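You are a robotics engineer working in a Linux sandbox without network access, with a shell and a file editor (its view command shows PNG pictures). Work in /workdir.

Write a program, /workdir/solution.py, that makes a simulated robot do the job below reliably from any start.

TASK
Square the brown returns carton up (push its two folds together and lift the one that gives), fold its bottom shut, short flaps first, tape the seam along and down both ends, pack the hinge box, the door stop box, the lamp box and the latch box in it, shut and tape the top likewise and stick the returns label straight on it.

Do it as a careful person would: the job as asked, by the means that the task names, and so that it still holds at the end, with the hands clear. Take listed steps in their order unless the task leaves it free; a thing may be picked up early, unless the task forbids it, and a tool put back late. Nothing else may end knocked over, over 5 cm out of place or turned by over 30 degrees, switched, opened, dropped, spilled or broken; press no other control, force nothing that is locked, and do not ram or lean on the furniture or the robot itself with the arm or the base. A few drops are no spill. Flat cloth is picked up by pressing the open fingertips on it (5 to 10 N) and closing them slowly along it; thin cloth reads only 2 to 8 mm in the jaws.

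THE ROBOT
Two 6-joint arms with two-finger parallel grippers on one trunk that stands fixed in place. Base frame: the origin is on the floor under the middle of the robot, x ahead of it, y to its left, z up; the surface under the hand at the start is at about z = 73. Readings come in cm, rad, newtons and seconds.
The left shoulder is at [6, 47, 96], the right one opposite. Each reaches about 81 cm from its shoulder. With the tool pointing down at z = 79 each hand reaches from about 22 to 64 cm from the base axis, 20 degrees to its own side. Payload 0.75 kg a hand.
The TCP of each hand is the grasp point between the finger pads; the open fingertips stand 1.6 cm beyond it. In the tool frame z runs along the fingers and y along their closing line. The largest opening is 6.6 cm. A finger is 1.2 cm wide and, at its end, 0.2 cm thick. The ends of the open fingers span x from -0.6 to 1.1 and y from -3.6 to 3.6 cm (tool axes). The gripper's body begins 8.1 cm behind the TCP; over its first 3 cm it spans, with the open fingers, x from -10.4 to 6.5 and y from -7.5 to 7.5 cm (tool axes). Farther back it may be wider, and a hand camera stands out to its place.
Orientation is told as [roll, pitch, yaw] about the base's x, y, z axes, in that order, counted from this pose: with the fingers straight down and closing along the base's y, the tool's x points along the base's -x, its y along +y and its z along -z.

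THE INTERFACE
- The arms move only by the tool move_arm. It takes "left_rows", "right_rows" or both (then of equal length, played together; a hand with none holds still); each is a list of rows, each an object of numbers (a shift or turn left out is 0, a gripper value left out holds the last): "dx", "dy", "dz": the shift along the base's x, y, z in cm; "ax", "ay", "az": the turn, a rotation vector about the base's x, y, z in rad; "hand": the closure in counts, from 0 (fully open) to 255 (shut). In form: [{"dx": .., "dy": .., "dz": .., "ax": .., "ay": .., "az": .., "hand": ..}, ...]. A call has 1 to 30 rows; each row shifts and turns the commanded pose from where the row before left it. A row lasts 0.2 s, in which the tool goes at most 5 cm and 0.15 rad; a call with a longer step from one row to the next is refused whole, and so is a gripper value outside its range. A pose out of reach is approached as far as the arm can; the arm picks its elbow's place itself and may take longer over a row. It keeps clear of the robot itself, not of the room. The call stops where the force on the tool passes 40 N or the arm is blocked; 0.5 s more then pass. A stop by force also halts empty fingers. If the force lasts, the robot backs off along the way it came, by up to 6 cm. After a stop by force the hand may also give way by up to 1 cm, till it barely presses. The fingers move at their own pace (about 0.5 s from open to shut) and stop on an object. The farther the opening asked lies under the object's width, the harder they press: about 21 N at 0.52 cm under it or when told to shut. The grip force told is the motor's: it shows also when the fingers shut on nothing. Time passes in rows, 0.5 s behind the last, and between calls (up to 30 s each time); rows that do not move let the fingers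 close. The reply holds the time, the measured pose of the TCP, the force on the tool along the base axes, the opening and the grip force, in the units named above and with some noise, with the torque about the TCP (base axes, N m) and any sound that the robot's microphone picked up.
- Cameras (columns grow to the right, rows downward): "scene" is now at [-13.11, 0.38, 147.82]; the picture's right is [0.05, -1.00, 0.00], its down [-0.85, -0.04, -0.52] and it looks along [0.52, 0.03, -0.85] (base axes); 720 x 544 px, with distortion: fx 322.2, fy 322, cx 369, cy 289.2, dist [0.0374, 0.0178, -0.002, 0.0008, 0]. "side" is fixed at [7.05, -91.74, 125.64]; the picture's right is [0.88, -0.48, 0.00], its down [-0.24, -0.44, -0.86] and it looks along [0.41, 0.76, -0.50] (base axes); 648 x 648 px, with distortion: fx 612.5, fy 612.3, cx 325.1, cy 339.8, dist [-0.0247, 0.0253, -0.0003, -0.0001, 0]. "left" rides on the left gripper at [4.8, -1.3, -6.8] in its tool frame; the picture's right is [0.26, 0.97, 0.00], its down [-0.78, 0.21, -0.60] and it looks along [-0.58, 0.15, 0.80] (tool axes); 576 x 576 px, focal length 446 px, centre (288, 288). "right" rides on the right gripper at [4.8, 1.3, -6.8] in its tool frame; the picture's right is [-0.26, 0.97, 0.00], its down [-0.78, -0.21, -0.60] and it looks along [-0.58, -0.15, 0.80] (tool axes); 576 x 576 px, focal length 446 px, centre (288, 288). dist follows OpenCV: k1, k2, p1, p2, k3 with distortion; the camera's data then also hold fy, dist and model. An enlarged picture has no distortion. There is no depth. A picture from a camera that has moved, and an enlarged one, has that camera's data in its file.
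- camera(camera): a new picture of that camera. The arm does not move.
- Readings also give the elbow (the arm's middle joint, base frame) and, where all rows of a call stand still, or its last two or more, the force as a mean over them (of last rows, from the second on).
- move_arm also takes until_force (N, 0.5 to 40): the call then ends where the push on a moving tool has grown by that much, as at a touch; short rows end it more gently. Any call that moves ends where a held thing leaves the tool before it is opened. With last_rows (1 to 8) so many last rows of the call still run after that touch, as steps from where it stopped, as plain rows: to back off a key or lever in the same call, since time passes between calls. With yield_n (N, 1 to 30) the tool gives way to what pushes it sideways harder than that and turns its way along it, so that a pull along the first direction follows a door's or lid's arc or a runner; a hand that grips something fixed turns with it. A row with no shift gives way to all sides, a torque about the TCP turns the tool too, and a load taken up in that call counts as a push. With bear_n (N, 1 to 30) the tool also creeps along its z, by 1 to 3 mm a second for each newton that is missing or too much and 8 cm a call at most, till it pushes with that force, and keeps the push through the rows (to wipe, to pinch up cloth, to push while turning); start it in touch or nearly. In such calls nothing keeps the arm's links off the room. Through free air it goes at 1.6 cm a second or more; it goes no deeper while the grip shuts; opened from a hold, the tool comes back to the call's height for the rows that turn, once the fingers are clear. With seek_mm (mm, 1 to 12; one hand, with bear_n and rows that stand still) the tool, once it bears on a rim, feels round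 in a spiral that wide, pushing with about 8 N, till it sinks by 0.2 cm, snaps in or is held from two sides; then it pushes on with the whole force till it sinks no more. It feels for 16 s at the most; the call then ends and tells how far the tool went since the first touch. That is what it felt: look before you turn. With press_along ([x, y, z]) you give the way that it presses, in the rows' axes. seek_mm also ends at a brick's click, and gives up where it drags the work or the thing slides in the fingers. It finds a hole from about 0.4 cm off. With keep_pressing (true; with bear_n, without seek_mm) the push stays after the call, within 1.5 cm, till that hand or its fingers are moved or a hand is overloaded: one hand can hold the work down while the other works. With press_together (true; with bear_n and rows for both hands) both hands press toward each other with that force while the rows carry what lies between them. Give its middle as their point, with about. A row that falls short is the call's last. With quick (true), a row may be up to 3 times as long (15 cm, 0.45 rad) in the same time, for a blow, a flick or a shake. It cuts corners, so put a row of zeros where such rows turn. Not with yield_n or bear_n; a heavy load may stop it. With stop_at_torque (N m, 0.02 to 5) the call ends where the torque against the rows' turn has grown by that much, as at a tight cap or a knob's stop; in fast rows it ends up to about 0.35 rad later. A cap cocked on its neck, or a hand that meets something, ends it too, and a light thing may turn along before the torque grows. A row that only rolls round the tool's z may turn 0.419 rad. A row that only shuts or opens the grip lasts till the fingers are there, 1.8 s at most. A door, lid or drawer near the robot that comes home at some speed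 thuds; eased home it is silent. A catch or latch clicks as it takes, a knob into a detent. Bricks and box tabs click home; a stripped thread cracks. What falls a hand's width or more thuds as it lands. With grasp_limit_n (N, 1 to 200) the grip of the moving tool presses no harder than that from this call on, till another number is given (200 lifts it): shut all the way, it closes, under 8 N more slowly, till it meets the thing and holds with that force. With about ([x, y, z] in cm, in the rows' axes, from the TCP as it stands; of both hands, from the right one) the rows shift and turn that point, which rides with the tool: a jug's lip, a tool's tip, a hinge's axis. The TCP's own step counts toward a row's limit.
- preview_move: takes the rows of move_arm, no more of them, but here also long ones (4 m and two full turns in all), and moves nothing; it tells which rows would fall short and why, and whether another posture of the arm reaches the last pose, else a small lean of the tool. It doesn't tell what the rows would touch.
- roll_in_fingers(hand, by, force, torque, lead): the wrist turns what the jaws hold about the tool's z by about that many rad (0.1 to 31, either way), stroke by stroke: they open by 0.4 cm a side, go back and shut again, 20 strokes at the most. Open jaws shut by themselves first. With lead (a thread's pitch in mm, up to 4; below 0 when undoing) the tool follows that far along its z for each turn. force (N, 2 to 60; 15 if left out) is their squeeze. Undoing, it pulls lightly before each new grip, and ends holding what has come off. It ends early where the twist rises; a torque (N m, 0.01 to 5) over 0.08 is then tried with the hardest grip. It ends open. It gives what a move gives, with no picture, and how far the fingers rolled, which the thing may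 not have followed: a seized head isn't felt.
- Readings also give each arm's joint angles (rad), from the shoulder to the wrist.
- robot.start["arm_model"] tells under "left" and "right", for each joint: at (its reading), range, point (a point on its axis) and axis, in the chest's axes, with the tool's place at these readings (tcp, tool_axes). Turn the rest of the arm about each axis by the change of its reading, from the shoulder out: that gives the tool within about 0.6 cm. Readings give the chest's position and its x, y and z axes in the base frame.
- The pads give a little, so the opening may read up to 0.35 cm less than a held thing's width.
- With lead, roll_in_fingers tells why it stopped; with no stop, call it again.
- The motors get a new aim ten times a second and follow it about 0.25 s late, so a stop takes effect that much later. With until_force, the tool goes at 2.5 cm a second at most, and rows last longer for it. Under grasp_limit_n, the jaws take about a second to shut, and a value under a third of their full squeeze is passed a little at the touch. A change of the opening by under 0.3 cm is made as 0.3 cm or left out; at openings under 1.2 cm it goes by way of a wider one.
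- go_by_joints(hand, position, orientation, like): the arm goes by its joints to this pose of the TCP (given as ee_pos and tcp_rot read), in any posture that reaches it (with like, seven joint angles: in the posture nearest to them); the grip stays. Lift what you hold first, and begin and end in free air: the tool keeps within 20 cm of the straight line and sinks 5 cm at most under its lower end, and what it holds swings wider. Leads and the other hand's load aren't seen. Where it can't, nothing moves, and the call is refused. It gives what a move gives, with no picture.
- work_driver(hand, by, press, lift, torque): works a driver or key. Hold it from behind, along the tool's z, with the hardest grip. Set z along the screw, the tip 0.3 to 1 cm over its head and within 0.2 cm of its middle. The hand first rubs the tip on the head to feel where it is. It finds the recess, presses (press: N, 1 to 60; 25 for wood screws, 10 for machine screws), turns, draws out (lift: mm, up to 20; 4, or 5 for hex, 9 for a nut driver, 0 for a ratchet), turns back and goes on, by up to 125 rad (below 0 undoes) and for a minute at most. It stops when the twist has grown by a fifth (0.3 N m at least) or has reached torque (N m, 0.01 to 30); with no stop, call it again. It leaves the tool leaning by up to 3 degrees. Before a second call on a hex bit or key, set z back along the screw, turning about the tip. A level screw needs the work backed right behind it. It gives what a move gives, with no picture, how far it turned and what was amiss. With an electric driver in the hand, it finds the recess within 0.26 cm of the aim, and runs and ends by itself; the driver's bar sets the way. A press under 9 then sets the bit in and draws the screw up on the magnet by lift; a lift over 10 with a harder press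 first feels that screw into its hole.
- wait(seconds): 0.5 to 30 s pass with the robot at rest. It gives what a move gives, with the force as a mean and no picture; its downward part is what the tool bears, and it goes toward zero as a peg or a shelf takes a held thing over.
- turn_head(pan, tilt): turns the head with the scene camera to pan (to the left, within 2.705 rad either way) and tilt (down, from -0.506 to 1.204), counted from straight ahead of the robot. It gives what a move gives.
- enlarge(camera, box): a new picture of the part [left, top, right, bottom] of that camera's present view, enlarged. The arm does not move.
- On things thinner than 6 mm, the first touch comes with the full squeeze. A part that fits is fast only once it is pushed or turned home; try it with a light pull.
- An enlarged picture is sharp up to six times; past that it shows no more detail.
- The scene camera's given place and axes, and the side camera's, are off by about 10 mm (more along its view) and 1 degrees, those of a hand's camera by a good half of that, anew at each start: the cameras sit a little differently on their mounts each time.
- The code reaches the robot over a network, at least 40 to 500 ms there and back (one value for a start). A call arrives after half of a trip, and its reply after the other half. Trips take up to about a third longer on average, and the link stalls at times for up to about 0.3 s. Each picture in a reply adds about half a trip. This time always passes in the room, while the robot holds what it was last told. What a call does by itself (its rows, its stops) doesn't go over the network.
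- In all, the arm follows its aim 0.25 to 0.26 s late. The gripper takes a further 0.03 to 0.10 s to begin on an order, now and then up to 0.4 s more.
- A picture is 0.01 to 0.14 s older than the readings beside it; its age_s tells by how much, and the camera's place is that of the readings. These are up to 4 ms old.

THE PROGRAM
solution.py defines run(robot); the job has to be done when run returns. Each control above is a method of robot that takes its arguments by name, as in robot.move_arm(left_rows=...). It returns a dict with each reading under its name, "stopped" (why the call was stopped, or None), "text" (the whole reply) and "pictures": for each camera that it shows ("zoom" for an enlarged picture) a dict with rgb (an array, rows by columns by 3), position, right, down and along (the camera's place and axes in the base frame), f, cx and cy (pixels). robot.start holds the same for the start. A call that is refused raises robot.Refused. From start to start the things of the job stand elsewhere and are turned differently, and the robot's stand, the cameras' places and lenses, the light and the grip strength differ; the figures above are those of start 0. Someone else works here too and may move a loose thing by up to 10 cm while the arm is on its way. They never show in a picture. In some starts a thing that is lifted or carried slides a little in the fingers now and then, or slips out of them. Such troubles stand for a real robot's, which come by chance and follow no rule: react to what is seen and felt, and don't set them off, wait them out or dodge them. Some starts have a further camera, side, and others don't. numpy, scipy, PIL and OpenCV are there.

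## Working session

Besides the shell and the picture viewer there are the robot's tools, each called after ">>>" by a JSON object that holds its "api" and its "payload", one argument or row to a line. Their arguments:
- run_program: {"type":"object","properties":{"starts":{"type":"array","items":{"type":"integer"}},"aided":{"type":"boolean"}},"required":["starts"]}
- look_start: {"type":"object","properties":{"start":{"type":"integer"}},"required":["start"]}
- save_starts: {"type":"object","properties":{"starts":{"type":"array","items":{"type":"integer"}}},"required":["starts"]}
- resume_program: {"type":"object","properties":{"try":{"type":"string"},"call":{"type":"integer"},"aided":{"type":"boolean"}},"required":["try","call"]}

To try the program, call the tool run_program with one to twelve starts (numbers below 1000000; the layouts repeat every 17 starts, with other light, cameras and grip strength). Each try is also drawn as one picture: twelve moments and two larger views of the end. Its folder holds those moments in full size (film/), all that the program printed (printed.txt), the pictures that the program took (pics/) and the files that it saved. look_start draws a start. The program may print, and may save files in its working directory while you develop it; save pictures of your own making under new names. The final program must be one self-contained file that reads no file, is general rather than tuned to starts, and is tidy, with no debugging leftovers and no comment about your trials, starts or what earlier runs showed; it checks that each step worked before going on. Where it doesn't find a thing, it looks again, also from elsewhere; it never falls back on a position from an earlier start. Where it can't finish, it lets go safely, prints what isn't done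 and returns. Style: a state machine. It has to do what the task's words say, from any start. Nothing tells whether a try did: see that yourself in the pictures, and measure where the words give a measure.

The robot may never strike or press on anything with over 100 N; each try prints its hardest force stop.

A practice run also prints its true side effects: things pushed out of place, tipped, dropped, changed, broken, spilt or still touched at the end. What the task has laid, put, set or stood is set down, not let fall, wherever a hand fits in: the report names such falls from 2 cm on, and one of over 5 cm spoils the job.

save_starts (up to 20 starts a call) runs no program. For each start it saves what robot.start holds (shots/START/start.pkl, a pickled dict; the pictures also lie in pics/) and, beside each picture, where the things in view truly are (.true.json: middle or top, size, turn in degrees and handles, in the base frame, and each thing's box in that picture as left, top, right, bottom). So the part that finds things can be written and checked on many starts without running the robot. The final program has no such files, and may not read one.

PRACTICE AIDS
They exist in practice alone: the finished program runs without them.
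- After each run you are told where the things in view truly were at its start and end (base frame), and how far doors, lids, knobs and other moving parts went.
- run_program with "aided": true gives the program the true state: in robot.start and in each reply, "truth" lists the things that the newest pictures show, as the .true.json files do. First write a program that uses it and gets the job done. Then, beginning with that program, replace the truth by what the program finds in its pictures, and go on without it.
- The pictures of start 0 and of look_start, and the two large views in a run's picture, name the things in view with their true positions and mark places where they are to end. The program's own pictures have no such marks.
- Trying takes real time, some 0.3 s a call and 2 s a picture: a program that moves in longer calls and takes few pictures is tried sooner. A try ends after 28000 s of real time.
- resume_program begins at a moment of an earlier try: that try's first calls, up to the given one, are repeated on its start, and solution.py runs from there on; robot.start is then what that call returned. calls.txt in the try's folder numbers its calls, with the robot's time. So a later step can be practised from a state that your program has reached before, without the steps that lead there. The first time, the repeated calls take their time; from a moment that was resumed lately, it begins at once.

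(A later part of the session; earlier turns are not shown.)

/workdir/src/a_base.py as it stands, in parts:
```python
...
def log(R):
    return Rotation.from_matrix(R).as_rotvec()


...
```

```bash
cd /workdir; for d in runs/099_*; do stat -c '%y %n' $d/solution.py $d/log.txt $d/film.png | cut -c12-19,36- | tr '\n' ' '; echo; done; sed -n 340,677p src/e_job.py
```

```text
14:21:51 runs/099_start0/solution.py 15:00:43 runs/099_start0/log.txt 00:00:00 runs/099_start0/film.png 
14:21:52 runs/099_start1/solution.py 14:52:46 runs/099_start1/log.txt 00:00:00 runs/099_start1/film.png 
14:22:09 runs/099_start14/solution.py 14:43:18 runs/099_start14/log.txt 00:00:00 runs/099_start14/film.png 
14:21:53 runs/099_start15/solution.py 14:57:34 runs/099_start15/log.txt 00:00:00 runs/099_start15/film.png 
14:22:12 runs/099_start2/solution.py 14:46:50 runs/099_start2/log.txt 00:00:00 runs/099_start2/film.png 
14:22:13 runs/099_start3/solution.py 14:46:59 runs/099_start3/log.txt 00:00:00 runs/099_start3/film.png 
14:21:52 runs/099_start6/solution.py 15:05:06 runs/099_start6/log.txt 00:00:00 runs/099_start6/film.png 
14:22:12 runs/099_start8/solution.py 14:54:12 runs/099_start8/log.txt 00:00:00 runs/099_start8/film.png 
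        arms.rise(RIGHT, 6)
        self.carton = bent.toward(carton, 0.4)
        self.park(RIGHT)
        return self.pack if self.stage == PACKING else self.fold_short_flaps

    def edge_press(self, hand, angle):
        """A hand's fingers with their lower edges on the free edge of its short flap."""
        flap = self.carton.but(**{hand: angle}).flap(LEFT_END if hand == LEFT else RIGHT_END)
        R = tool(self.carton.yaw, 56) if hand == LEFT else tool(self.carton.yaw + 180, 50)
        return placing((1.16, 0, 0.1), flap.at((0, FLAP / 2, 0)), R)

    def fold_short_flaps(self):
        """Presses each short flap over by its edge, as a push on its face would only slide the carton away."""
        arms, carton = self.arms, self.look(place=5, yaw=10, corner=5, flaps=25)
        if not carton.lies_at(self.home, 2.8, 8) or self.is_skewed(83):
            self.park()
            return self.take_far_flap
        creased = min(carton.left, carton.right) > 30
        if max(carton.near, carton.far) > (8 if creased else self.lean):
            return self.spread_flap
        if creased:
            return self.hold_left_flap
        hand, now = (RIGHT, carton.right) if carton.right <= 30 else (LEFT, carton.left)
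        start = self.edge_press(hand, now)
        way = [a for a in np.linspace(now, 92, 12)[1:] if a < 60 or reaches(hand, self.edge_press(hand, a))]
        arms.grip(hand, JAW)
        self.travel(hand, [start.shifted(4 * Z), start, self.edge_press(hand, way[-1])])
        self.unmoved()
        arms.reach(**{hand: start.shifted(0.8 * Z)})
        lower = arms.press(hand, start, -7 * Z).p - start.p
        if arms.move(**{hand: [Push(self.edge_press(hand, a).shifted(lower), -(7 + a / 50) * Z) for a in way]},
                     step=0.7, until_force=25):
            self.lean -= 2
            raise Trouble(f"the {hand} flap does not give")
        arms.glide(**{hand: [self.edge_press(hand, a).shifted(up * Z) for a, up in ((60, 1.5), (40, 2), (25, 5))]})
        self.carton = carton.but(**{hand: 50})
        return self.fold_short_flaps

    def left_finger(self, s, t, z):
        """The open left hand with its near fingertip at t across the lid and its far one at s along it.

        It points askew to the carton, which keeps the wrist from being straight.
        """
        skew = np.clip(-39 - self.carton.yaw, 0, 32)
        return tip(self.carton.lid.at((s + JAW * sin(skew), t, z)), tool(self.carton.yaw + skew, 58), -1)

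    def cage(self, angle, t=-10.2, down=0.0, inward=0.0):
        """One left finger on the left flap, and the other one outside the near wall."""
        carton = self.carton.but(left=angle)
        s, _, z = carton.lid.local(carton.flap(LEFT_END).at((0, 0.4, 0.6)))
        pose = tip(carton.lid.at((s, t, z)), tool(carton.yaw, 52), -1)
        return Push(pose, inward * carton.m - down * Z, pose.at((0, 2, 1.6)))

    def hold_left_flap(self):
        arms, carton = self.arms, self.carton
        first = self.cage(carton.left - 10).pose
        arms.grip(LEFT, JAW)
        self.travel(LEFT, [first.back(7), first, self.cage(95).pose])
        self.unmoved()
        arms.reach(left=first.back(5))
        arms.reach(left=first)
        arms.track(LEFT, [self.cage(carton.left + f * (95 - carton.left), down=2 + 3 * f) for f in (0.3, 0.65, 1)], 0.3)
        self.carton = carton.but(left=95)
        if self.look(place=2, yaw=5, corner=3, flaps=15).left < 83:
            raise Trouble("the left flap is not held down")
        return self.crease_right_flap

    def crease_right_flap(self):
        """Pinches the right flap toward its wall, so that it springs back no further than level."""
        arms, carton = self.arms, self.carton
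        above, low, astride = (tip(carton.lid.at((s, 0, z)), tool(carton.yaw + 180, 5, 90))
                               for s, z in ((10.5, 9), (10.5, -2.85), (11.5, -2.85)))
        arms.grip(RIGHT, JAW)
        self.travel(RIGHT, [raised(RIGHT, above, 0), low])
        arms.reach(right=above.shifted(-3 * Z))
        arms.glide(right=[Push(low, -4 * Z), Push(astride, -2 * Z)], step=1.5)
        for opening in (1.7, 1.1, JAW):
            arms.grip(RIGHT, opening)
        arms.glide(right=astride.shifted(9 * Z), step=3)
        self.carton = carton.but(right=88)
        return self.fold_far_flap

    def right_finger(self, s, t, z, lean=-11):
        """The shut right fingers at a point of the lid; they lean to reach beyond the far flap, or to clear the near one."""
        return tip(self.carton.lid.at((s, t, z)), turn(self.carton.e, lean) @ tool(self.carton.yaw + 180, 17))

    def fold_far_flap(self):
        """The right hand pushes the far flap shut while the left one keeps the carton from sliding."""
        arms, carton = self.arms, self.carton
        behind = max(carton.lid.local(carton.flap(FAR).at((0, FLAP / 2, 0)))[1], 8.7) + 2.4
        s = next((s for s in (-4.5, -3, -1.5) if reaches(RIGHT, self.right_finger(s, behind + 1.5, 6.3, 16))), 0)
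        arms.grip(RIGHT, 0)
        self.travel(RIGHT, [self.right_finger(s, behind + 1.5, 6.3, 16), self.right_finger(s, 2.4, 0.2)])
        carton = self.look(place=2, yaw=5, corner=3, flaps=12)
        if carton.right < 82:
            return self.crease_right_flap
        m = carton.m
        arms.bias[LEFT] *= 0.5
        arms.reach(self.cage(97, -9.1, 3), self.right_finger(s, behind, 5.5, 14), step=1)
        way = ((9, 5.5, 1, 0), (7, 5.3, 3, 1), (5, 4.8, 4, 3), (2.8, 3.3, 3, 6), (2.4, 1.5, 1, 7))
        arms.glide([self.cage(97, -9.1, 3, inward) for _, _, inward, _ in way],
                   [Push(self.right_finger(s, t, z, 2 * t - 10), -inward * m - down * Z) for t, z, inward, down in way], step=1)
        arms.glide(self.cage(97, -9.1, 2), Push(self.right_finger(s, 2.4, 0.2), -12 * Z), step=1)
        arms.glide(left=[self.cage(92, -10.2), self.cage(60).pose, self.left_finger(-9, -10.4, 6)])
        self.carton = carton.but(far=88, left=88)
        if self.look(place=3, yaw=8, corner=3, flaps=15).far < 75:
            raise Trouble("the far flap has not folded")
        return self.fold_near_flap

    def hold_far_flap(self):
        """Presses the half-open far flap shut again, and brings the left hand before the near one."""
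        arms = self.arms
        if not self.look(place=5, yaw=10).lies_at(self.home, 3.5, 9):
            self.shove(self.carton.at_place_of(self.home))
            return self.hold_far_flap
        above, down = self.right_finger(-2, 3.5, 8), self.right_finger(-2, 2.4, 0.2)
        arms.grip(RIGHT, 0)
        self.travel(RIGHT, [above, down])
        self.unmoved()
        arms.glide(right=Push(down, -12 * Z), step=0.8)
        self.carton = self.carton.but(far=88, left=88, right=88)
        arms.grip(LEFT, JAW)
        self.travel(LEFT, [self.left_finger(-9, -10.8, 12), self.left_finger(-9, -10.8, 6)])
        return self.fold_near_flap

    def fold_near_flap(self):
        """The left hand pushes the near flap shut, and ends with a finger on each long flap."""
        arms, m = self.arms, self.carton.m
        s = min(self.carton.lid.local(arms.pose(RIGHT).p)[0] - 5, -6.5)
        way = ((-8, 5.5, 2, 0), (-6.5, 5.2, 4, 1), (-5, 4.5, 4, 3), (-3.8, 3.4, 2, 5), (-3.3, 2.0, 0, 7))
        arms.reach(left=self.left_finger(s, -10, 5.8))
        arms.track(LEFT, [Push(self.left_finger(s, t, z), inward * m - down * Z) for t, z, inward, down in way], tries=1)
        arms.bias[LEFT] *= 0.5
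        arms.glide(left=Push(self.left_finger(s, -3.3, 0.6), -15 * Z), step=1)
        arms.rise(RIGHT, 10)
        self.carton = self.carton.but(near=88, far=88)
        self.park(RIGHT)
        return self.check_long_flaps

    def check_long_flaps(self):
        carton = self.look(place=2, yaw=6, corner=3, flaps=15)
        if min(carton.near, carton.far) < 82:
            raise Trouble("the long flaps are not shut")
        if self.can_tape() and abs(carton.lid.local(self.arms.pose(LEFT).at(1.6 * Z))[1]) < 1.9:
            return self.fetch_gun
        self.arms.rise(LEFT, 9)
        self.carton = carton.but(near=55, far=55)
        return self.hold_long_flaps

    def hold_long_flaps(self):
        """Presses the half-open long flaps shut with the left hand, once the carton stands where it can be taped."""
        arms, carton = self.arms, self.look(place=5, yaw=10, corner=3, flaps=20)
        if not self.can_tape():
            self.park()
            self.shove(carton.at_place_of(self.home))
            return self.hold_long_flaps
        above, down = (self.left_finger(-9.5, -3.3, z) for z in (8, 0.6))
        arms.grip(LEFT, JAW)
        self.travel(LEFT, [above, down])
        self.unmoved()
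        arms.reach(left=above.toward(down, 0.35))
        arms.glide(left=Push(down, -15 * Z), step=0.8)
        arms.settle(LEFT, tolerance=0.6, free=Z)
        self.carton = carton.but(near=88, far=88)
        return self.check_long_flaps


GUN_GRASP = Pose(np.array([4.8, 0, -0.4]), tool(0, 35, 180))
GUN_HELD = Pose(np.array([4.7, 0, -0.4]), tool(0, 48, 180))
GUN_LAID = Pose(np.array([4.7, 0, -0.2]), tool(0, 42, 180))
TAPE_END, TAPE_DROP = LONG / 2 + CARD + ROLLER_RADIUS, 5.8
TAPE_TOP = CARD / 2 + ROLLER_RADIUS
TAPE_WAY = ((TAPE_END + 4, -2, 70), (TAPE_END, -TAPE_DROP, 70), (TAPE_END, 2, 70), (3, 2, 76), (-12, 2, 100),
            (-13, 2, 150), (-TAPE_END, -TAPE_DROP, 150))
TAPE_AWAY = ((-TAPE_END - 1.5, -TAPE_DROP, 150), (-TAPE_END - 1.5, 3, 146), (-8, 10, 110), (4, 12, 85))


class Taping(Work):
    """Tapes the seam with the gun in the right hand, from the right end to the left one."""

    def fetch_gun(self):
        arms = self.arms
        self.find_gun()
        grasp = self.gun @ GUN_GRASP
        arms.grip(RIGHT, JAW)
        self.travel(RIGHT, [grasp.back(9), grasp, grasp.shifted(24 * Z)])
        if norm(self.eyes.gun(self.gun).p - self.gun.p) > 1:
            raise Trouble("the tape gun has been moved")
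        arms.reach(right=grasp.back(3))
        arms.reach(right=grasp)
        if not 1.2 < arms.grip(RIGHT, 0) < 2.6:
            raise Trouble("the tape gun's handle is not in the fingers")
        self.gun_in_place = False
        self.hold_gun(GUN_HELD.inverse())
        arms.glide(right=grasp.shifted(10 * Z), step=0.6)
        arms.glide(right=grasp.shifted(24 * Z), step=1.5)
        return self.return_gun if self.taped else self.tape_right_end

    def hold_gun(self, held):
        self.gun, self.held = None, held
        self.arms.carry(RIGHT, np.c_[held.at(GUN_BALLS[:, :3]), GUN_BALLS[:, 3]], held.at(GUN_MIDDLE), GUN_WEIGHT)

    def check_gun(self, droop=2.5):
        """Sees how the gun sits in the fingers."""
        if self.arms.opening(RIGHT) < 1.0:
            raise Trouble("the tape gun has slipped out")
        hand = self.arms.pose(RIGHT)
        self.hold_gun(hand.inverse() @ self.eyes.held_gun(hand @ self.held, droop))

    def can_tape(self):
        """Whether the gun reaches both ends of the carton where it stands, and the left hand its flaps."""
        ways = {RIGHT: [self.roller(*stop).pose for stop in TAPE_WAY + TAPE_AWAY], LEFT: [self.left_finger(-9.5, -3.3, 0.6)]}
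        return (self.carton.lies_at(self.home, 4.5, 14) and reaches(LEFT, self.steadying(-10, 7, 40, 75, 0))
                and all(self.arms.leeway(hand, way) > 0.15 for hand, way in ways.items()))

    def roller(self, s, z, lean, along=0.0, down=0.0):
        """The roller over a point of the seam, pushing; lean is the gun's slope, 90 with its head straight down."""
        lid = self.carton.lid
        head = -cos(lean) * lid.R[:, 0] - sin(lean) * Z
        gun = placing(ROLLER, lid.at((s, 0, z)), np.stack([head, np.cross(-lid.R[:, 1], head), -lid.R[:, 1]], 1))
        return Push(gun @ self.held.inverse(), along * lid.R[:, 0] - down * Z, gun.at(ROLLER))

    def roll_along(self, *stops):
        """Presses the roller on the seam at the first stop and rolls through the others, steering back at each."""
        arms, (s, lean) = self.arms, stops[0]
        push = self.roller(s, TAPE_TOP, lean, 0, 5)
        top = TAPE_TOP + arms.press(RIGHT, *push).p[2] - push.pose.p[2]
        arms.heard()
        for s, lean in stops[1:]:
            arms.steer(RIGHT, self.carton.m)
            arms.glide(right=self.roller(s, top, lean, -1, 5), step=0.8)
            self.check_gun()
        return top

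    def catch_tape(self, end, lean, heights):
        """Rubs the roller on an end wall, further in each time, till tape is heard being drawn; gives that depth."""
        self.arms.heard()
        for depth in (0.4, 0.9, 1.4, 1.9):
            self.arms.glide(right=[self.roller(end * (TAPE_END - depth), z, lean, -2 * end) for z in heights], step=0.5)
            if "rip" in self.arms.heard():
                return end * (TAPE_END - depth - 0.2)
        raise Trouble("the tape has not caught on the wall")

    def tape_right_end(self):
        """Starts the tape low on the right wall and draws it up, over the edge and along the first part of the seam."""
        arms = self.arms
        self.travel(RIGHT, [self.roller(*stop).pose for stop in TAPE_WAY], gently=True)
        self.look(place=1, yaw=3, corner=1, flaps=2)
        for gap, droop in ((3, 8), (1.5, 2.5)):
            self.check_gun(droop)
            arms.reach(right=self.roller(TAPE_END + gap, -4, 70))
        end = self.catch_tape(1, 70, (-4, -2.5, -4))
        arms.glide(right=[self.roller(end - deeper, z, 70, -3) for deeper, z in ((0.2, -TAPE_DROP), (0.7, -3), (0.9, 0))], step=0.5)
        arms.glide(right=self.roller(end - 0.4, TAPE_TOP + 1.2, 70), step=0.6)
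        arms.reach(right=self.roller(11, TAPE_TOP + 1.2, 72), step=0.8)
        self.roll_along((11, 72), (7, 74), (3, 76))
        before = self.carton
        if "rip" not in arms.heard() or not self.look(place=2, yaw=4, corner=1, flaps=2).lies_at(before, 2.5, 6):
            raise Trouble("the tape has not caught on the top")
        return self.tape_left_end

    def steadying(self, s, t, skew, tilt, roll):
        return tip(self.carton.lid.at((s, t, 0.3)), tool(self.carton.yaw - skew, tilt, roll))

    def steady(self, other):
        """Moves the left fingertips onto the far flap, clear of the other arm, and presses the carton down."""
        arms, carton = self.arms, self.carton
        spots = itertools.product((-6, -8, -10), (5.8, 7), (50, 35, 65), (55, 65, 45, 75), (-90, 0, 90))
        blocks = self.others()

        def room(how):
            pose = self.steadying(*how)
            return min(arms.room(LEFT, [pose.shifted(4 * Z), pose], blocks, 0, other),
                       arms.room(LEFT, [pose.shifted(Z)], carton.blocks(), 0) + 1)

        spot = self.steadying(*self.best("steady the carton", [how for how in spots if reaches(LEFT, self.steadying(*how))],
                                         room, lambda how: (how[1] - 5.8) / 4 + abs(how[3] - 55) / 60, 1.4))
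        arms.rise(LEFT, 5)
        arms.grip(LEFT, 0)
        self.travel(LEFT, [spot.shifted(4 * Z), spot])
        arms.reach(left=spot.shifted(Z))
        arms.press(LEFT, spot, -16 * Z)

    def tape_left_end(self):
        """Draws the tape along the rest of the seam, round the left edge and down the left wall."""
        arms = self.arms
        self.steady(arms.swept(RIGHT, [self.roller(*stop).pose for stop in TAPE_WAY[4:] + TAPE_AWAY]))
        self.look(place=2, yaw=4, corner=1, flaps=2)
        self.check_gun()
        top = self.roll_along((3, 76), (-2, 84), (-7, 92), (-11.8, 100))
        arms.glide(right=[self.roller(-12, top + 1, 105), self.roller(-12.5, top + 1.2, 150)], twist=0.07)
        self.check_gun()
        arms.reach(right=[self.roller(-TAPE_END - 1, z, 150) for z in (top, -0.8)], step=1)
        end = self.catch_tape(-1, 150, (-0.8, -2, -0.8))
        arms.glide(right=self.roller(end + 0.5, -TAPE_DROP, 150, 2), step=0.6)
        self.carton, self.taped = self.carton.but(near=89, far=89), True
        arms.glide(right=[self.roller(*stop) for stop in TAPE_AWAY], step=1.5)
        arms.rise(LEFT, 6)
        self.park(LEFT)
        return self.return_gun

    def put_gun_back(self):
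        arms = self.arms
        laid = self.gun_home @ GUN_LAID
        self.travel(RIGHT, [laid.shifted(14 * Z), laid], gently=True)
        self.check_gun(6)
        off = level(self.gun_home.at(ROLL) - (laid @ self.held).at(ROLL))
        laid = laid.shifted(off)
        arms.reach(right=laid.shifted(4 * Z), step=1.5)
        arms.glide(right=Push(laid, -GUN_WEIGHT * Z), step=0.5)
        arms.carry(RIGHT)
        arms.grip(RIGHT, JAW)
        self.gun = self.gun_home
        arms.glide(right=[laid.back(3), laid.back(9).shifted(5 * Z)])
        self.park(RIGHT)

    def gun_is_back(self):
        self.find_gun()
        off = self.gun_home.inverse() @ self.gun
        self.gun_in_place = norm(off.at(GUN_MIDDLE) - GUN_MIDDLE) < 3.5 and abs(azimuth(off.R[:, 0])) < 18
        return self.gun_in_place

    def return_gun(self):
        self.put_gun_back()
        return self.check_tape if self.gun_is_back() else self.fetch_gun

    def check_tape(self):
        """Looks along the seam and at the left wall from the head, and at the right wall with the right hand."""
        arms, carton = self.arms, self.look(place=3, yaw=8)
        viewpoint = tip(carton.lid.at((LONG / 2 + 9, 0, 4)), tool(carton.yaw + 180, 25))
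        self.travel(RIGHT, viewpoint)
        right_end = self.eyes.taped_end(carton)
        self.park(RIGHT)
        self.taped = False
        if not (right_end and self.eyes.taped_seam(carton)):
            raise Trouble("the tape has a gap")
        self.stage += 1
        return self.peel_label if self.stage == LABELLING else self.lay_on_side
```

```bash
cd /workdir && cat src/f_job.py
```

```text
SQUEEZE = Pose(np.array([0, -4.5, -5.3]), np.eye(3))


class Turning(Work):
    """Turns the taped carton over in two quarter turns."""

    def end_hold(self, hand, twist, gap=0.0):
        """A hand's fingertips square on its end wall, in the frame between the two hands."""
        sign, az = (-1, 0) if hand == LEFT else (1, 180)
        return tip(sign * (LONG / 2 + CARD + gap) * X, turn(X, twist) @ tool(az, 84))

    def lying(self, carton):
        return carton.but(x=PINCH_X, roll=-90)

    def quarter_turn(self, carton):
        """The frames between the hands from where the carton stands to where it lies."""
        start, end = carton.lid @ SQUEEZE, self.lying(carton).lid @ SQUEEZE
        return [start] + [start.toward(end, f).shifted(6 * Z) for f in np.linspace(0, 1, 7)] + [end]

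    def best_twist(self, hand, way):
        """The room that a hand has on the way in its best twist, and that twist."""
        blocks, best = self.others(), (-99, 0)
        for twist in (75, 90, 45, 0, -30):
            poses = [way[0] @ self.end_hold(hand, twist, 3)] + [f @ self.end_hold(hand, twist) for f in way]
            best = max(best, (self.arms.room(hand, poses + [poses[-1].back(3)], blocks, 4), twist))
            if best[0] > 1.5:
                break
        return best

    def turning_room(self, carton):
        way = self.quarter_turn(carton)
        rim = way[0].local(outline(carton.blocks()))
        return min(gap_between(np.concatenate([f.at(rim) for f in way]), self.others() + FURNITURE[1:]),
                   *(self.best_twist(hand, way)[0] for hand in HANDS))

    def lay_on_side(self):
        """Both hands take the carton between them and lay it down with its open end toward the robot."""
        arms, carton = self.arms, self.look(place=5, yaw=10)
        places = [carton.but(x=43.5, y=self.home.y + aside, yaw=yaw) for yaw in (-86, -92) for aside in (2, -1, 5)]
        goal = self.best("turn the carton", places, self.turning_room, enough=1.3)
        if self.turning_room(carton) < min(self.turning_room(goal), 1.3) - 0.7 and not carton.lies_at(goal, 1, 3):
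            self.shove(goal)
            return self.lay_on_side
        way = self.quarter_turn(carton)
        twist = {hand: self.best_twist(hand, way)[1] for hand in HANDS}
        for hand in HANDS:
            arms.grip(hand, 4)
            self.travel(hand, [way[0] @ self.end_hold(hand, twist[hand], 3)]
                        + [f @ self.end_hold(hand, twist[hand]) for f in way])
        self.unmoved()
        way = self.quarter_turn(self.carton)
        arms.reach(**{hand: way[0] @ self.end_hold(hand, twist[hand], 0.8) for hand in HANDS})
        arms.carry_between([way[0]] * 9, 7)
        if abs(norm(arms.pose(LEFT).p - arms.pose(RIGHT).p) - LONG - 2 * CARD - 3.2) > 1.8:
            raise Trouble("the carton is not between the hands")
        arms.carry_between(way[:1] + between(way[0], way[1:-1], 0.8, 0.09), 7)
        self.carton, self.stage = self.lying(self.carton).turned_over(), PACKING
        down = Pose(level(arms.middle(), way[-1].p[2] - 0.7), way[-1].R)
        arms.carry_between([Pose(arms.middle(), down.R).toward(down, f) for f in np.linspace(0, 1, 12)], 7)
        arms.glide(**{hand: arms.pose(hand).back(4) for hand in HANDS})
        self.park()
        return self.set_upright

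    def lift_by_flap(self, carton, skew, roll):
        """The right hand's way from before the upper flap of the lying carton to where it has stood the carton up."""
        def edge(c):
            return Pose(c.flap(FAR).at((0, FLAP / 2, 0)), c.pose.R)

        stood = carton.but(roll=0, far=0).at_place_of(self.home)
        start, end = edge(carton), edge(stood)
        pinch = tip(start.p + 2.6 * carton.m, tool(carton.yaw + 90 + skew, 90, roll))
        held = start.inverse() @ pinch.turned(carton.e, -15, pinch.p)
        turning = [(start.toward(end, f), edge(carton.toward(stood, f)).p[2]) for f in np.linspace(0.15, 1, 7)]
        hang = [Pose(level(pose.p, height + 2.8), pose.R) @ held for pose, height in turning]
        return [(start @ held).back(5), start @ held] + hang + [end @ held]

    def best_lift(self, carton):
        blocks, best = self.others(), (-99, None)
        for skew, roll in itertools.product((-15, -30, 0, -45), (-90, 90)):
            way = self.lift_by_flap(carton, skew, roll)
            best = max(best, (self.arms.room(RIGHT, way, blocks, 4) - 1, way), key=lambda b: b[0])
            if best[0] > 1.5:
                break
        return best

    def set_upright(self):
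        """Pinches the upper flap, lets the carton hang by it and sets it down with its open end up."""
        arms, carton = self.arms, self.look(place=5, yaw=10, roll=15, flaps=10)
        if abs(carton.roll - 90) > 20:
            raise Trouble("the carton does not lie on its side")
        room, way = self.best_lift(carton)
        if room < -1.8:
            raise Trouble("there is no room to stand the carton up")
        arms.grip(RIGHT, 4)
        self.travel(RIGHT, way)
        self.unmoved()
        arms.reach(right=way[1])
        if arms.grip(RIGHT, 0) < 0.05:
            raise Trouble("the upper flap is not in the fingers")
        arms.glide(right=way[2:-1], step=1.5, twist=0.07)
        arms.reach(right=way[-1], step=0.7)
        self.carton = carton.but(roll=0).at_place_of(self.home)
        arms.grip(RIGHT, 4)
        arms.rise(RIGHT, 6)
        self.park(RIGHT)
        if abs(self.look(place=4, yaw=10, roll=10, flaps=15).roll) > 10:
            raise Trouble("the carton does not stand upright")
        return self.pack


SLOTS = ((0.7, 1, 5), (-6.6, 1, 28), (-6.6, -1, 28), (0.7, -1, 5))
SLOT_ROLL, BOX_GRIP = 16, 10


class Packing(Work):
    """Packs the boxes with the right hand; the left one brings them within its reach."""

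    @property
    def due(self):
        return next(name for name in BOXES if name not in self.packed)

    def box_grasp(self, box, flip, tilt, along=0.0):
        foot = box.pose.p[2] - box.half[2]
        up = max(2.4 if foot < BENCH + 0.2 else 2.9, 2 * box.half[2] - 1.8)
        return Pose(level(box.pose.at(along * X), foot + up), tool(azimuth(box.pose.R[:, 0]) + flip, tilt))

    def grasp_room(self, hand, grasp):
        blocks = self.others(self.due) + self.carton.blocks()
        return self.arms.room(hand, [grasp.shifted(8 * Z), grasp], blocks, self.box_opening())

    def box_opening(self):
        return min(2 * self.boxes[self.due].half[1] + 1.8, JAW)

    def right_grasp(self, box):
        """The room for the right hand's better grasp of a box, and that grasp."""
        grasps = [self.box_grasp(box, flip, SLOTS[len(self.packed)][2]) for flip in (0, 180)]
        return max(((self.grasp_room(RIGHT, grasp), grasp) for grasp in grasps), key=lambda b: b[0])

    def pack(self):
        if len(self.packed) == len(BOXES):
            self.stage = TOP
            return self.fold_short_flaps
        if not self.look(place=3, yaw=8, flaps=8).lies_at(self.home, 3.5, 10):
            return self.take_far_flap
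        if max(self.carton.near, self.carton.far) > 3.5:
            return self.spread_flap
        return self.stow if self.right_grasp(self.find_box(self.due))[0] > 0.5 else self.hand_over

    def pick_box(self, hand, grasp):
        arms, name = self.arms, self.due
        box = self.boxes[name]
        arms.grip(hand, self.box_opening())
        self.travel(hand, [grasp.shifted(8 * Z), grasp])
        seen = self.eyes.box_below(hand, name, box)
        if seen is None or norm(seen.pose.p - box.pose.p) > 0.9:
            raise Trouble(f"the {name} has been moved")
        arms.reach(**{hand: grasp.shifted(3.5 * Z)})
        arms.reach(**{hand: grasp}, step=1)
        if abs(arms.grip(hand, 0, BOX_GRIP) - 2 * box.half[1] + 0.15) > 0.5:
            raise Trouble(f"the {name} is not in the fingers")
        arms.carry(hand, [*grasp.local(box.pose.p), 3.5])
        self.box_taken = grasp
        arms.glide(**{hand: grasp.shifted(8 * Z)}, step=1.5)

    def put_box(self, hand, pose, gap):
        arms = self.arms
        if arms.opening(hand) < 2 * self.boxes[self.due].half[1] - 0.7:
            raise Trouble(f"the {self.due} has slipped out")
        arms.glide(**{hand: pose.shifted(Z)}, step=1.2, until_force=22)
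        arms.settle(hand)
        arms.glide(**{hand: Push(pose, -2 * Z)}, step=0.4)
        arms.grip(hand, arms.opening(hand) + gap)
        arms.carry(hand)

    def put_box_back(self, hand):
        self.travel(hand, [self.box_taken.shifted(7 * Z), self.box_taken], self.due, gently=True)
        self.put_box(hand, self.box_taken, 2)
        self.arms.glide(**{hand: self.box_taken.shifted(8 * Z)})

    def hand_over(self):
        """Sets the box down between the tray and the carton, where the right hand can take it as it needs to."""
        arms, name = self.arms, self.due
        box = self.boxes[name]

        def leant(lean, *how):
            grasp = self.box_grasp(box, *how)
            return grasp.turned(box.pose.R[:, 0], lean, grasp.p)

        hand, lean, *how = self.best(
            f"take the {name}", list(itertools.product(HANDS, (0, 9, -9), (0, 180), (22, 10, 0, 36), (0, 1, -1))),
            lambda o: self.grasp_room(o[0], leant(*o[1:])), lambda o: abs(o[1]) / 20 + abs(o[4]) / 4 + abs(o[3] - 22) / 100, 0.8)
        held, blocks = box.pose.inverse() @ leant(0, *how), self.others(name) + self.carton.blocks()
        spots = [block((x, y, BENCH + box.half[2]), 2 * box.half, az - how[0] + (0 if hand == LEFT else 180))
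                 for x in np.arange(32, 48, 2.5) for y in np.arange(-9, 12, 2.5) for az in (-60, -85, -110)]
        spot = self.best(f"set the {name} down", [s for s in spots if gap_between(outline([s]), blocks) > 1.5],
                         lambda s: min(self.grasp_room(hand, s.pose @ held), self.right_grasp(s)[0]),
                         lambda s: 0.03 * norm(s.pose.p[:2] - (34, 0)), 1.5)
        put = spot.pose @ held
        self.pick_box(hand, leant(lean, *how))
        self.travel(hand, [put.shifted(7 * Z), put], name, gently=True)
        self.put_box(hand, put, 2)
        self.boxes[name] = spot
        arms.glide(**{hand: put.shifted(8 * Z)})
        self.park(hand)
        return self.pack

    def way_in(self, box, grasp):
        """The right hand's way down between the flaps: it leans, so that its body stays in the middle."""
        carton, (along, side, tilt) = self.carton, SLOTS[len(self.packed)]
        R = turn(carton.e, side * SLOT_ROLL) @ tool(carton.yaw + 180, tilt)
        up = grasp.p[2] - box.pose.p[2] + box.half[2]
        height = BENCH + 2 * CARD + up * cos(SLOT_ROLL) + box.half[1] * sin(SLOT_ROLL)
        seat = Pose(level(carton.pose.p + along * carton.e + 9.4 * (R[:, 2] @ carton.m) * carton.m, height), R)
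        edges = np.array([carton.flap(f).at((0, FLAP / 2, 0)) for f in (NEAR, FAR)]).mean(0)
        off = (edges - carton.pose.p) @ carton.m
        low, high = np.sort([seat.at((3, y, -8.1))[2] for y in (-7.5, 7.5)])
        steps = ((0, BENCH + 22 + up - height), (0.8, edges[2] + 1.2 - low), (0.8, edges[2] - 1.3 - low),
                 (-0.8, edges[2] + 1 - high), (-0.8, edges[2] - 1.3 - high))
        return [seat.shifted((off + side * aside) * carton.m + rise * Z) for aside, rise in steps] + [seat]

    def stow(self):
        arms, name = self.arms, self.due
        box = self.boxes[name]
        grasp = self.right_grasp(box)[1]
        self.pick_box(RIGHT, grasp)
        self.travel(RIGHT, self.way_in(box, grasp), name, gently=True)
        self.look(place=3, yaw=8, flaps=6)
        way = self.way_in(box, grasp)
        arms.reach(right=way[0])
        arms.glide(right=way[1:-1], step=1.2, until_force=22)
        self.put_box(RIGHT, way[-1], 1.3)
        arms.glide(right=way[-2::-1], step=1.5)
        self.look_inside()
        if name not in self.packed:
            raise Trouble(f"the {name} is not in the carton")
        self.park(RIGHT)
        return self.pack

    def look_inside(self):
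        """Sees from above which boxes are in the carton."""
        lid = self.carton.lid
        self.arms.grip(RIGHT, JAW)
        self.travel(RIGHT, raised(RIGHT, tip(lid.at((6, 0, 12)), tool(self.carton.yaw + 180, 0)), 0))
        self.packed = self.eyes.contents(self.carton)
        self.boxes = {name: box for name, box in self.boxes.items() if name not in self.packed}


LABEL_ACROSS, LABEL_BITE = -3.9, 1.5
FACE = CARD / 2 + 0.1


class Labelling(Work):
    """Peels the label with the left hand, lays it on the near top flap and presses it on."""

    def label_poses(self, skew, roll):
        """The left hand pinching the label's free edge on the feeder, and holding it over its place."""
        R = tool(0, 58, roll) @ turn(Y, skew)
        bite = (LABEL_BITE - LABEL[0] / 2) * X
        return self.label @ tip(bite, R), self.carton.lid @ tip(bite + (-0.3, LABEL_ACROSS, FACE + 1.2), R)

    def label_room(self, option):
        pinch, lay = self.label_poses(*option)
        blocks = self.others("label")
        return min(self.arms.room(LEFT, [pinch.back(4), pinch.back(2), pinch.shifted(12 * Z)], blocks + self.carton.blocks(), 3),
                   self.arms.room(LEFT, [lay.shifted(10 * Z), lay, lay.shifted(-5 * self.carton.e)], blocks, 0))

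    def peel_label(self):
        arms = self.arms
        self.label = self.eyes.label(self.label)
        self.label_grasp = self.best("take the label", list(itertools.product((0, 15, -15, 30, -30), (90, -90))),
                                     self.label_room, lambda option: abs(option[0]) / 60, 1)
        pinch, _ = self.label_poses(*self.label_grasp)
        before = pinch.shifted(-4 * self.label.R[:, 0] + 1.5 * Z)
        arms.grip(LEFT, 3)
        self.travel(LEFT, [before, pinch, pinch.shifted(12 * Z)])
        arms.reach(left=pinch.shifted(-2.5 * self.label.R[:, 0]))
        arms.reach(left=pinch, step=0.7)
        arms.grip(LEFT, 0)
        arms.glide(left=pinch.shifted(12 * Z), step=0.5)
        arms.carry(LEFT, [(0, 0, 5, 4.5), (0, 0, 9, 4.5)])
        self.label_off = True
        return self.lay_label

    def dab(self, s, t, z=0.0):
        return tip(self.carton.lid.at((s, LABEL_ACROSS + t, FACE + z)), tool(self.carton.yaw + 180, 8))

    def label_error(self):
        """The label's pose as seen from where it is to lie on the carton, or None if it is not there."""
        place = self.carton.lid @ Pose(np.array([0, LABEL_ACROSS, FACE]), np.eye(3))
        seen = self.eyes.loose_label(place)
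        return seen and place.inverse() @ seen

    def lower_label(self):
        """Lets the label's far end down on the carton, and lifts and turns it till it lies straight."""
        arms = self.arms
        lay = self.label_poses(*self.label_grasp)[1]
        for last in (False, False, True):
            arms.reach(left=lay.shifted(9 * Z), step=1)
            arms.reach(left=lay, step=0.7)
            error = self.label_error()
            if error is None and self.eyes.loose_label(self.label):
                arms.carry(LEFT)
                self.label_off = False
                raise Trouble("the label has stayed on the feeder")
            if last or error is None or abs(azimuth(error.R[:, 0])) < 2.5 and abs(error.p[1]) < 0.6:
                return lay
            arms.glide(left=lay.shifted(9 * Z), step=0.7)
            middle = self.carton.lid.at(error.p + LABEL_ACROSS * Y)
            lay = lay.turned(Z, -azimuth(error.R[:, 0]), middle).shifted(-self.carton.lid.R @ level(error.p))

    def lay_label(self):
        """The right hand pins the label's far end down before the left one lets go of the near end."""
        arms = self.arms
        lay = self.label_poses(*self.label_grasp)[1]
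        self.travel(LEFT, [lay.shifted(11 * Z), lay], "label", gently=True)
        e = self.look(place=3, yaw=8).e
        lay = self.lower_label()
        arms.carry(LEFT)
        arms.grip(RIGHT, 0)
        self.travel(RIGHT, [self.dab(4, 0, 6), self.dab(4, 0)], "label")
        arms.reach(right=self.dab(4, 0, 1))
        arms.press(RIGHT, self.dab(4, 0), -7 * Z)
        arms.grip(LEFT, 1.7)
        arms.glide(left=lay.shifted(-5 * e + 0.5 * Z), step=0.5)
        arms.glide(left=lay.shifted(-10 * e + 8 * Z))
        arms.glide(right=self.dab(4, 0, 2))
        self.park(LEFT)
        return self.press_label

    def press_label(self):
        """Dabs the label on: along its middle first, and then along both edges."""
        arms = self.arms
        if norm(arms.pose(RIGHT).p - self.dab(0, 0).p) > 10:
            self.travel(RIGHT, [self.dab(2, 0, 6), self.dab(2, 0)], "label")
        for opening, stations in ((0, (2, 0, -2, -4.5)), (5.2, (-4.5, -2.2, 0, 2.2, 4.5))):
            arms.grip(RIGHT, opening)
            for s in stations:
                arms.glide(right=[self.dab(s, 0, 1.5), self.dab(s, 0, 0.5)], step=1.5)
                arms.press(RIGHT, self.dab(s, 0), -6 * Z)
                arms.glide(right=self.dab(s, 0, 1.5))
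        arms.rise(RIGHT, 6)
        self.park()
        self.look(place=2, yaw=5)
        error = self.label_error()
        if error is None or abs(azimuth(error.R[:, 0])) > 6:
            print("Not done: the label does not lie straight on the carton.")
        return None
```

```bash
cd /workdir && cat > rg.sh <<'EOF'
#!/bin/bash
# rg.sh RUN_startN from to : log lines
sed -n "$2,$3p" runs/$1/log.txt | sed 's/  */ /g' | cut -c1-${W:-150}
EOF
chmod +x rg.sh; echo S14; ./rg.sh 099_start14 200 213; echo S2;  ./rg.sh 099_start2 184 207; echo S3; ./rg.sh 099_start3 255 272
```

```text
S14
== pack n=686 t=932.0
 carton n=687 (37.1,-28.7) yaw -57 roll -0 th 90.5 N1 F-2 L0 R-0 q0.75 
 see n=688 scene lamp box (34.0 1.1 73.0) -61 moved 0.5 q0.66 a28 err (0.0 -0.0 -0.2)
== stow n=688 t=932.0
 see n=692 right lamp box (34.0 1.1 73.0) -61 moved 0.0 q0.71 a14 err (0.0 -0.0 -0.3)
 carton n=702 (37.2,-28.7) yaw -57 roll -0 th 90.2 N1 F-2 L-0 R0 q0.73 
 inside n=713 ['hinge box', 'door stop box', 'lamp box']
== pack n=715 t=976.4
 carton n=716 (37.3,-28.4) yaw -57 roll -0 th 90.5 N2 F-2 L1 R-1 q0.75 
 see n=717 scene latch box (39.9 13.1 73.4) -95 moved 0.0 q0.59 a27 err (-0.0 0.0 -0.5)
== hand_over n=717 t=976.4
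 see n=721 left latch box (40.9 12.9 73.4) 84 moved 1.1 q0.53 a8 err (1.0 -0.2 -0.5)
hand_over: the latch box has been moved
== recover n=721 t=981.9
S2
== stow n=592 t=898.5
 see n=596 right lamp box (34.5 0.8 73.0) -60 moved 0.2 q0.64 a8 err (0.1 -0.3 0.0)
 carton n=606 (36.5,-29.0) yaw -55 roll 0 th 92.2 N1 F-3 L0 R-2 q0.71 
 inside n=615 ['hinge box', 'door stop box', 'lamp box']
== pack n=617 t=942.1
 carton n=618 (36.9,-28.7) yaw -56 roll 0 th 91.2 N1 F-3 L1 R-1 q0.67 
 see n=619 scene latch box (39.1 19.1 73.4) 3 moved 0.0 q0.43 a29 err (-0.1 -0.1 0.1)
== hand_over n=619 t=942.1
 see n=623 left latch box (39.0 20.2 73.4) -176 moved 1.0 q0.43 a11 err (-0.2 1.0 0.6)
hand_over: the latch box has been moved
== recover n=623 t=947.3
 carton n=626 (36.9,-28.8) yaw -56 roll 0 th 90.1 N1 F-3 L114 R-0 q0.68 ERR (-0.0 -0.1 0.4 -0.1 -0.1 2.6 -1.6 114.5 -0.9) up -0.1
 inside n=630 ['hinge box', 'door stop box', 'lamp box']
 see n=633 scene blue tape gun (35.0 -56.0 75.9) 9 moved 0.0 q-0.09 a113 err roller (0.2 0.0 -0.0)(0.0 0.0 0.7)
 see n=651 scene blue tape gun (72.1 28.2 75.9) 34 moved 1.2 q-0.30 a115 err roller (48.9 87.6 -0.0)(-0.0 -0.0 25.3)
 see n=652 left blue tape gun (72.2 29.3 75.9) 43 moved 0.2 q0.34 a40 err roller (47.7 92.3 -0.0)(-0.0 0.0 34.6)
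 see n=653 scene latch box (39.1 19.1 73.4) 3 moved 0.0 q0.46 a28 err (-0.1 -0.1 0.1)
 see n=654 spares tray (34.4 14.9 73.0) 3 moved 0.2 q0.53 a245 
 see n=655 scene returns label (52.2 18.8 80.5) 13 moved 0.3 q0.65 a142 err (-0.2 -0.1 -0.2)
 see n=656 returns label (52.5 18.9 80.5) 13 moved 0.3 q0.92 a60 err (0.1 -0.0 -0.1)
== pack n=656 t=976.5
 carton n=657 (36.9,-28.8) yaw -56 roll 0 th 90.3 N1 F-3 L114 R-0 q0.71 ERR (-0.0 -0.1 0.3 -0.1 0.1 2.4 -1.4 114.6 -1.2) up -0.1
== take_far_flap n=657 t=976.5
take_far_flap: the right arm has no posture for [ 45. -25. 96.]
S3
 carton n=739 (39.0,-27.7) yaw -57 roll 0 th 91.0 N3 F-2 L2 R1 q0.67 
 see n=740 scene door stop box (36.2 7.9 73.4) -71 moved 0.0 q0.72 a29 err (-0.0 0.1 -0.3)
== hand_over n=740 t=1050.0
 see n=745 left door stop box (36.2 7.8 73.4) -72 moved 0.1 q0.70 a12 err (0.0 -0.0 -0.6)
== pack n=758 t=1082.2
 carton n=759 (39.1,-27.7) yaw -57 roll 0 th 91.0 N3 F-1 L2 R0 q0.67 
 see n=760 scene door stop box (34.3 -3.8 73.0) 120 moved 0.3 q0.78 a33 err (-0.1 0.1 -0.1)
== stow n=760 t=1082.2
 see n=765 right door stop box (34.3 -3.7 73.0) 120 moved 0.1 q0.80 a15 err (-0.1 0.2 -0.2)
stow: the right arm has no free way to [ 38. -21. 97.]
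== recover n=778 t=1102.4
 carton n=789 (38.9,-27.7) yaw -57 roll 0 th 90.7 N4 F-2 L84 R1 q0.66 ERR (-0.2 -0.0 -0.1 -0.0 0.5 2.4 -0.9 82.3 0.1) up -0.1
 inside n=793 ['hinge box']
 see n=796 scene blue tape gun (39.3 -69.1 75.9) 9 moved 0.0 q0.66 a119 err roller (-0.2 0.0 0.0)(-0.0 -0.0 -0.1)
 see n=797 scene door stop box (34.1 -3.6 73.0) 119 moved 0.3 q0.80 a34 err (-0.0 0.1 0.4)
 see n=798 scene lamp box (40.4 20.1 73.4) -71 moved 0.1 q0.69 a32 err (-0.0 0.1 -0.1)
 see n=799 scene latch box (43.9 10.5 73.4) -71 moved 0.2 q0.59 a28 err (-0.0 0.0 -0.0)
 see n=800 spares tray (38.2 13.9 73.0) -71 moved 0.1 q0.42 a222 
```

```bash
cd /workdir && echo S0; ./rg.sh 099_start0 232 298 | grep -v "^ ! .*rip'\]$" | cut -c1-135;  echo S8; ./rg.sh 099_start8 305 326
```

```text
S0
== crease_right_flap n=747 t=1091.9
 ! 754 1102.7 ['stopped in row 1 (right hand): the held thing left the tool; the commanded pose is now the measured one']
== fold_far_flap n=756 t=1105.3
 carton n=761 (37.3,-20.2) yaw -50 roll 0 th 88.2 N-0 F-2 L95 R91 q0.80 
 carton n=768 (36.5,-21.5) yaw -56 roll 0 th 88.7 N0 F91 L91 R95 q0.71 
== fold_near_flap n=768 t=1119.5
== check_long_flaps n=782 t=1134.7
 carton n=783 (36.6,-21.4) yaw -56 roll 0 th 88.6 N89 F91 L91 R95 q0.73 
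== fetch_gun n=783 t=1134.7
 see n=784 scene blue tape gun (35.3 -70.2 75.9) 17 moved 0.0 q0.74 a139 
 see n=788 scene blue tape gun (35.3 -70.2 75.9) 18 moved 0.0 q0.74 a134 err roller (0.1 -0.1 0.0)(-0.0 -0.0 0.7)
== tape_right_end n=793 t=1150.9
 carton n=795 (36.5,-21.4) yaw -56 roll 0 th 88.9 N89 F91 L91 R95 q0.81 
 see n=796 blue tape gun (52.2 -45.6 102.2) 115 moved 0.6 q0.63 a91 err roller (-0.2 -0.0 -0.1)(0.7 0.2 -0.2) held (4.5 -0.0 -0.7)(-0.1
 see n=799 blue tape gun (51.9 -44.3 100.1) 123 moved 0.1 q0.64 a93 err roller (-0.0 0.4 -0.2)(0.7 0.4 1.2) held (4.4 -0.1 -0.7)(0.1 3.
 see n=809 blue tape gun (46.0 -35.0 106.3) 127 moved 0.2 q0.70 a93 err roller (-0.1 0.0 0.1)(-0.8 -0.0 0.2) held (4.2 0.1 -0.7)(-0.1 2
 see n=811 blue tape gun (43.3 -31.1 106.8) 125 moved 0.1 q0.70 a89 err roller (-0.1 0.1 -0.0)(0.5 0.1 0.6) held (4.3 0.1 -0.7)(-0.1 2.
tape_right_end: the tape has not caught on the top
== recover n=811 t=1177.5
 ! 812 1183.9 ['heard: snap']
 see n=818 blue tape gun (35.4 -69.1 92.5) 18 moved 0.3 q0.64 a64 err roller (-0.0 0.1 0.2)(-0.1 -0.1 0.9) held (4.2 0.1 -0.9)(-0.7 3.4
 carton n=826 (36.4,-21.3) yaw -56 roll 0 th 87.3 N78 F85 L91 R95 q0.65 
 see n=827 scene blue tape gun (34.7 -69.8 75.9) 18 moved 0.6 q0.71 a141 err roller (0.0 -0.2 -0.0)(0.0 0.0 0.5)
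 see n=828 spares tray (35.0 11.4 73.0) -87 moved 0.1 q0.65 a259 
 see n=829 scene returns label (50.4 1.5 80.5) 28 moved 0.1 q0.56 a168 err (0.0 -0.0 -0.6)
 see n=830 returns label (50.5 1.5 80.5) 29 moved 0.1 q0.92 a61 err (0.1 0.0 -0.4)
== hold_long_flaps n=830 t=1213.5
 carton n=831 (36.5,-21.2) yaw -56 roll 0 th 87.3 N77 F85 L91 R95 q0.64 
 carton n=835 (36.5,-21.3) yaw -55 roll 0 th 86.9 N77 F81 L91 R95 q0.72 
== check_long_flaps n=839 t=1228.1
 carton n=840 (36.6,-21.5) yaw -56 roll 0 th 86.8 N87 F91 L91 R95 q0.74 
== fetch_gun n=840 t=1228.1
 see n=841 scene blue tape gun (34.7 -69.7 75.9) 18 moved 0.0 q0.71 a142 
 see n=845 scene blue tape gun (34.7 -69.8 75.9) 18 moved 0.1 q0.71 a137 err roller (0.0 -0.2 0.0)(-0.0 -0.0 0.6)
== tape_right_end n=850 t=1243.1
 carton n=852 (36.6,-21.5) yaw -56 roll 0 th 87.1 N86 F91 L91 R95 q0.77 
 see n=853 blue tape gun (52.2 -45.4 102.2) 115 moved 0.6 q0.62 a95 err roller (-0.1 0.3 -0.0)(0.1 0.2 0.8) held (4.4 0.0 -0.6)(-0.0 3.
 see n=855 blue tape gun (52.0 -44.4 100.5) 124 moved 0.1 q0.68 a93 err roller (-0.2 0.2 -0.1)(0.4 0.1 0.5) held (4.4 -0.0 -0.7)(0.1 3.
 see n=868 blue tape gun (45.7 -35.4 106.2) 126 moved 0.1 q0.71 a92 err roller (-0.2 0.0 -0.1)(1.5 0.3 0.3) held (4.3 0.1 -0.7)(-0.2 2.
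 see n=870 blue tape gun (43.3 -31.2 106.8) 124 moved 0.1 q0.68 a91 err roller (-0.2 -0.0 0.0)(-0.3 0.0 0.2) held (4.3 0.0 -0.7)(-0.3 2
 carton n=871 (36.7,-21.6) yaw -56 roll 0 th 86.7 N87 F91 L91 R95 q0.81 
== tape_left_end n=871 t=1274.6
 carton n=880 (36.5,-21.2) yaw -55 roll 0 th 87.3 N87 F91 L91 R95 q0.72 
 see n=881 blue tape gun (43.1 -31.2 106.8) 123 moved 0.0 q0.68 a88 err roller (-0.1 0.0 -0.0)(-0.2 0.2 0.3) held (4.3 0.0 -0.7)(-0.2 2
 see n=884 blue tape gun (38.5 -24.4 107.8) 127 moved 0.1 q0.59 a83 err roller (-0.2 -0.1 0.0)(1.0 -0.0 -0.1) held (4.4 -0.0 -0.7)(-0.3
 see n=886 blue tape gun (33.8 -17.4 108.3) -50 moved 0.1 q0.52 a68 err roller (-0.1 0.0 -0.0)(0.2 0.2 0.2) held (4.3 -0.1 -0.7)(-0.6 2
 see n=888 blue tape gun (29.4 -10.6 108.4) -60 moved 0.2 q0.56 a38 err roller (0.0 0.1 0.3)(-1.6 -0.5 0.7) held (4.4 0.0 -0.6)(-0.3 1.
 see n=890 blue tape gun (19.2 4.4 100.7) -55 moved 0.3 q0.64 a80 err roller (0.1 0.0 0.1)(0.4 -0.6 0.7) held (4.2 -0.2 -0.5)(-0.4 2.2 
 ! 899 1322.2 ['heard: snap']
 ! 902 1327.6 ['stopped (left hand): the force on the tool passed its limit at 49 N (the readings are from after the stop); the command
tape_left_end: the left arm was stopped on its way: stopped (left hand): the force on the tool passed its limit at 49 N (the readings a
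== recover n=902 t=1327.6
 see n=906 blue tape gun (35.7 -69.1 92.4) 17 moved 0.8 q0.63 a65 err roller (-0.1 0.2 0.5)(-0.3 -0.6 0.6) held (4.1 0.0 -1.2)(-0.8 2.8
 carton n=914 (37.8,-1.2) yaw -63 roll 0 th 88.5 N82 F89 L91 R95 q0.47 
S8
 see n=997 blue tape gun (47.8 -33.4 106.3) 127 moved 0.1 q0.71 a93 err roller (-0.1 0.2 0.3)(-0.7 -0.1 0.7) held (4.0 0.1 -0.8)(-0.3 3.1 -0.1)
 ! 998 1336.3 ['heard: rip']
 see n=999 blue tape gun (45.2 -29.6 106.8) 124 moved 0.1 q0.74 a92 err roller (-0.2 0.1 0.2)(0.4 -0.1 0.4) held (4.1 0.1 -0.8)(-0.3 2.9 -0.4)
 carton n=1000 (38.4,-19.8) yaw -55 roll 0 th 89.3 N89 F90 L91 R93 q0.76 
== tape_left_end n=1000 t=1336.3
 carton n=1009 (38.3,-19.6) yaw -55 roll 0 th 89.9 N89 F91 L91 R93 q0.77 
 see n=1010 blue tape gun (45.1 -29.5 106.9) 124 moved 0.1 q0.75 a91 err roller (-0.2 0.2 0.1)(0.1 0.2 0.8) held (4.1 0.2 -0.8)(-0.4 3.0 -0.5)
 ! 1012 1352.8 ['heard: rip, rip']
 see n=1013 blue tape gun (40.4 -22.8 107.9) 128 moved 0.1 q0.75 a87 err roller (-0.3 -0.1 0.4)(-1.5 -0.2 -0.2) held (4.2 0.2 -0.8)(-0.4 2.7 -1.2)
 ! 1014 1355.7 ['heard: rip']
 see n=1015 blue tape gun (35.8 -15.8 108.5) -43 moved 0.0 q0.67 a70 err roller (-0.3 0.1 0.0)(1.6 0.3 0.4) held (4.2 0.2 -0.8)(-0.3 2.8 -1.1)
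 ! 1016 1358.6 ['heard: rip']
 see n=1017 blue tape gun (30.7 -9.1 108.5) -55 moved 0.2 q0.62 a44 err roller (-0.2 0.2 0.3)(0.3 -0.0 0.9) held (4.2 0.3 -0.8)(-0.1 2.6 -0.4)
 see n=1019 blue tape gun (20.2 5.7 100.9) -55 moved 0.1 q0.65 a76 err roller (-0.0 0.1 0.2)(0.5 -0.3 0.2) held (4.1 0.1 -0.8)(0.2 2.5 -0.7)
 ! 1021 1366.8 ['heard: rip']
 ! 1022 1369.2 ['heard: rip, snap, rip']
 ! 1023 1375.8 ['heard: snap']
 ! 1026 1380.7 ['stopped (left hand): the force on the tool passed its limit at 51 N (the readings are from after the stop); the commanded pose is now
tape_left_end: the left arm was stopped on its way: stopped (left hand): the force on the tool passed its limit at 51 N (the readings are from after t
== recover n=1026 t=1380.7
 see n=1031 blue tape gun (35.0 -47.1 92.0) 20 moved 0.1 q0.65 a58 err roller (-0.2 0.1 0.6)(-2.1 -0.6 1.0) held (4.1 0.2 -0.9)(-0.6 2.5 -0.0)
 carton n=1040 (43.3,-5.5) yaw -55 roll 180 th 90.1 N84 F90 L91 R93 q0.86 
```

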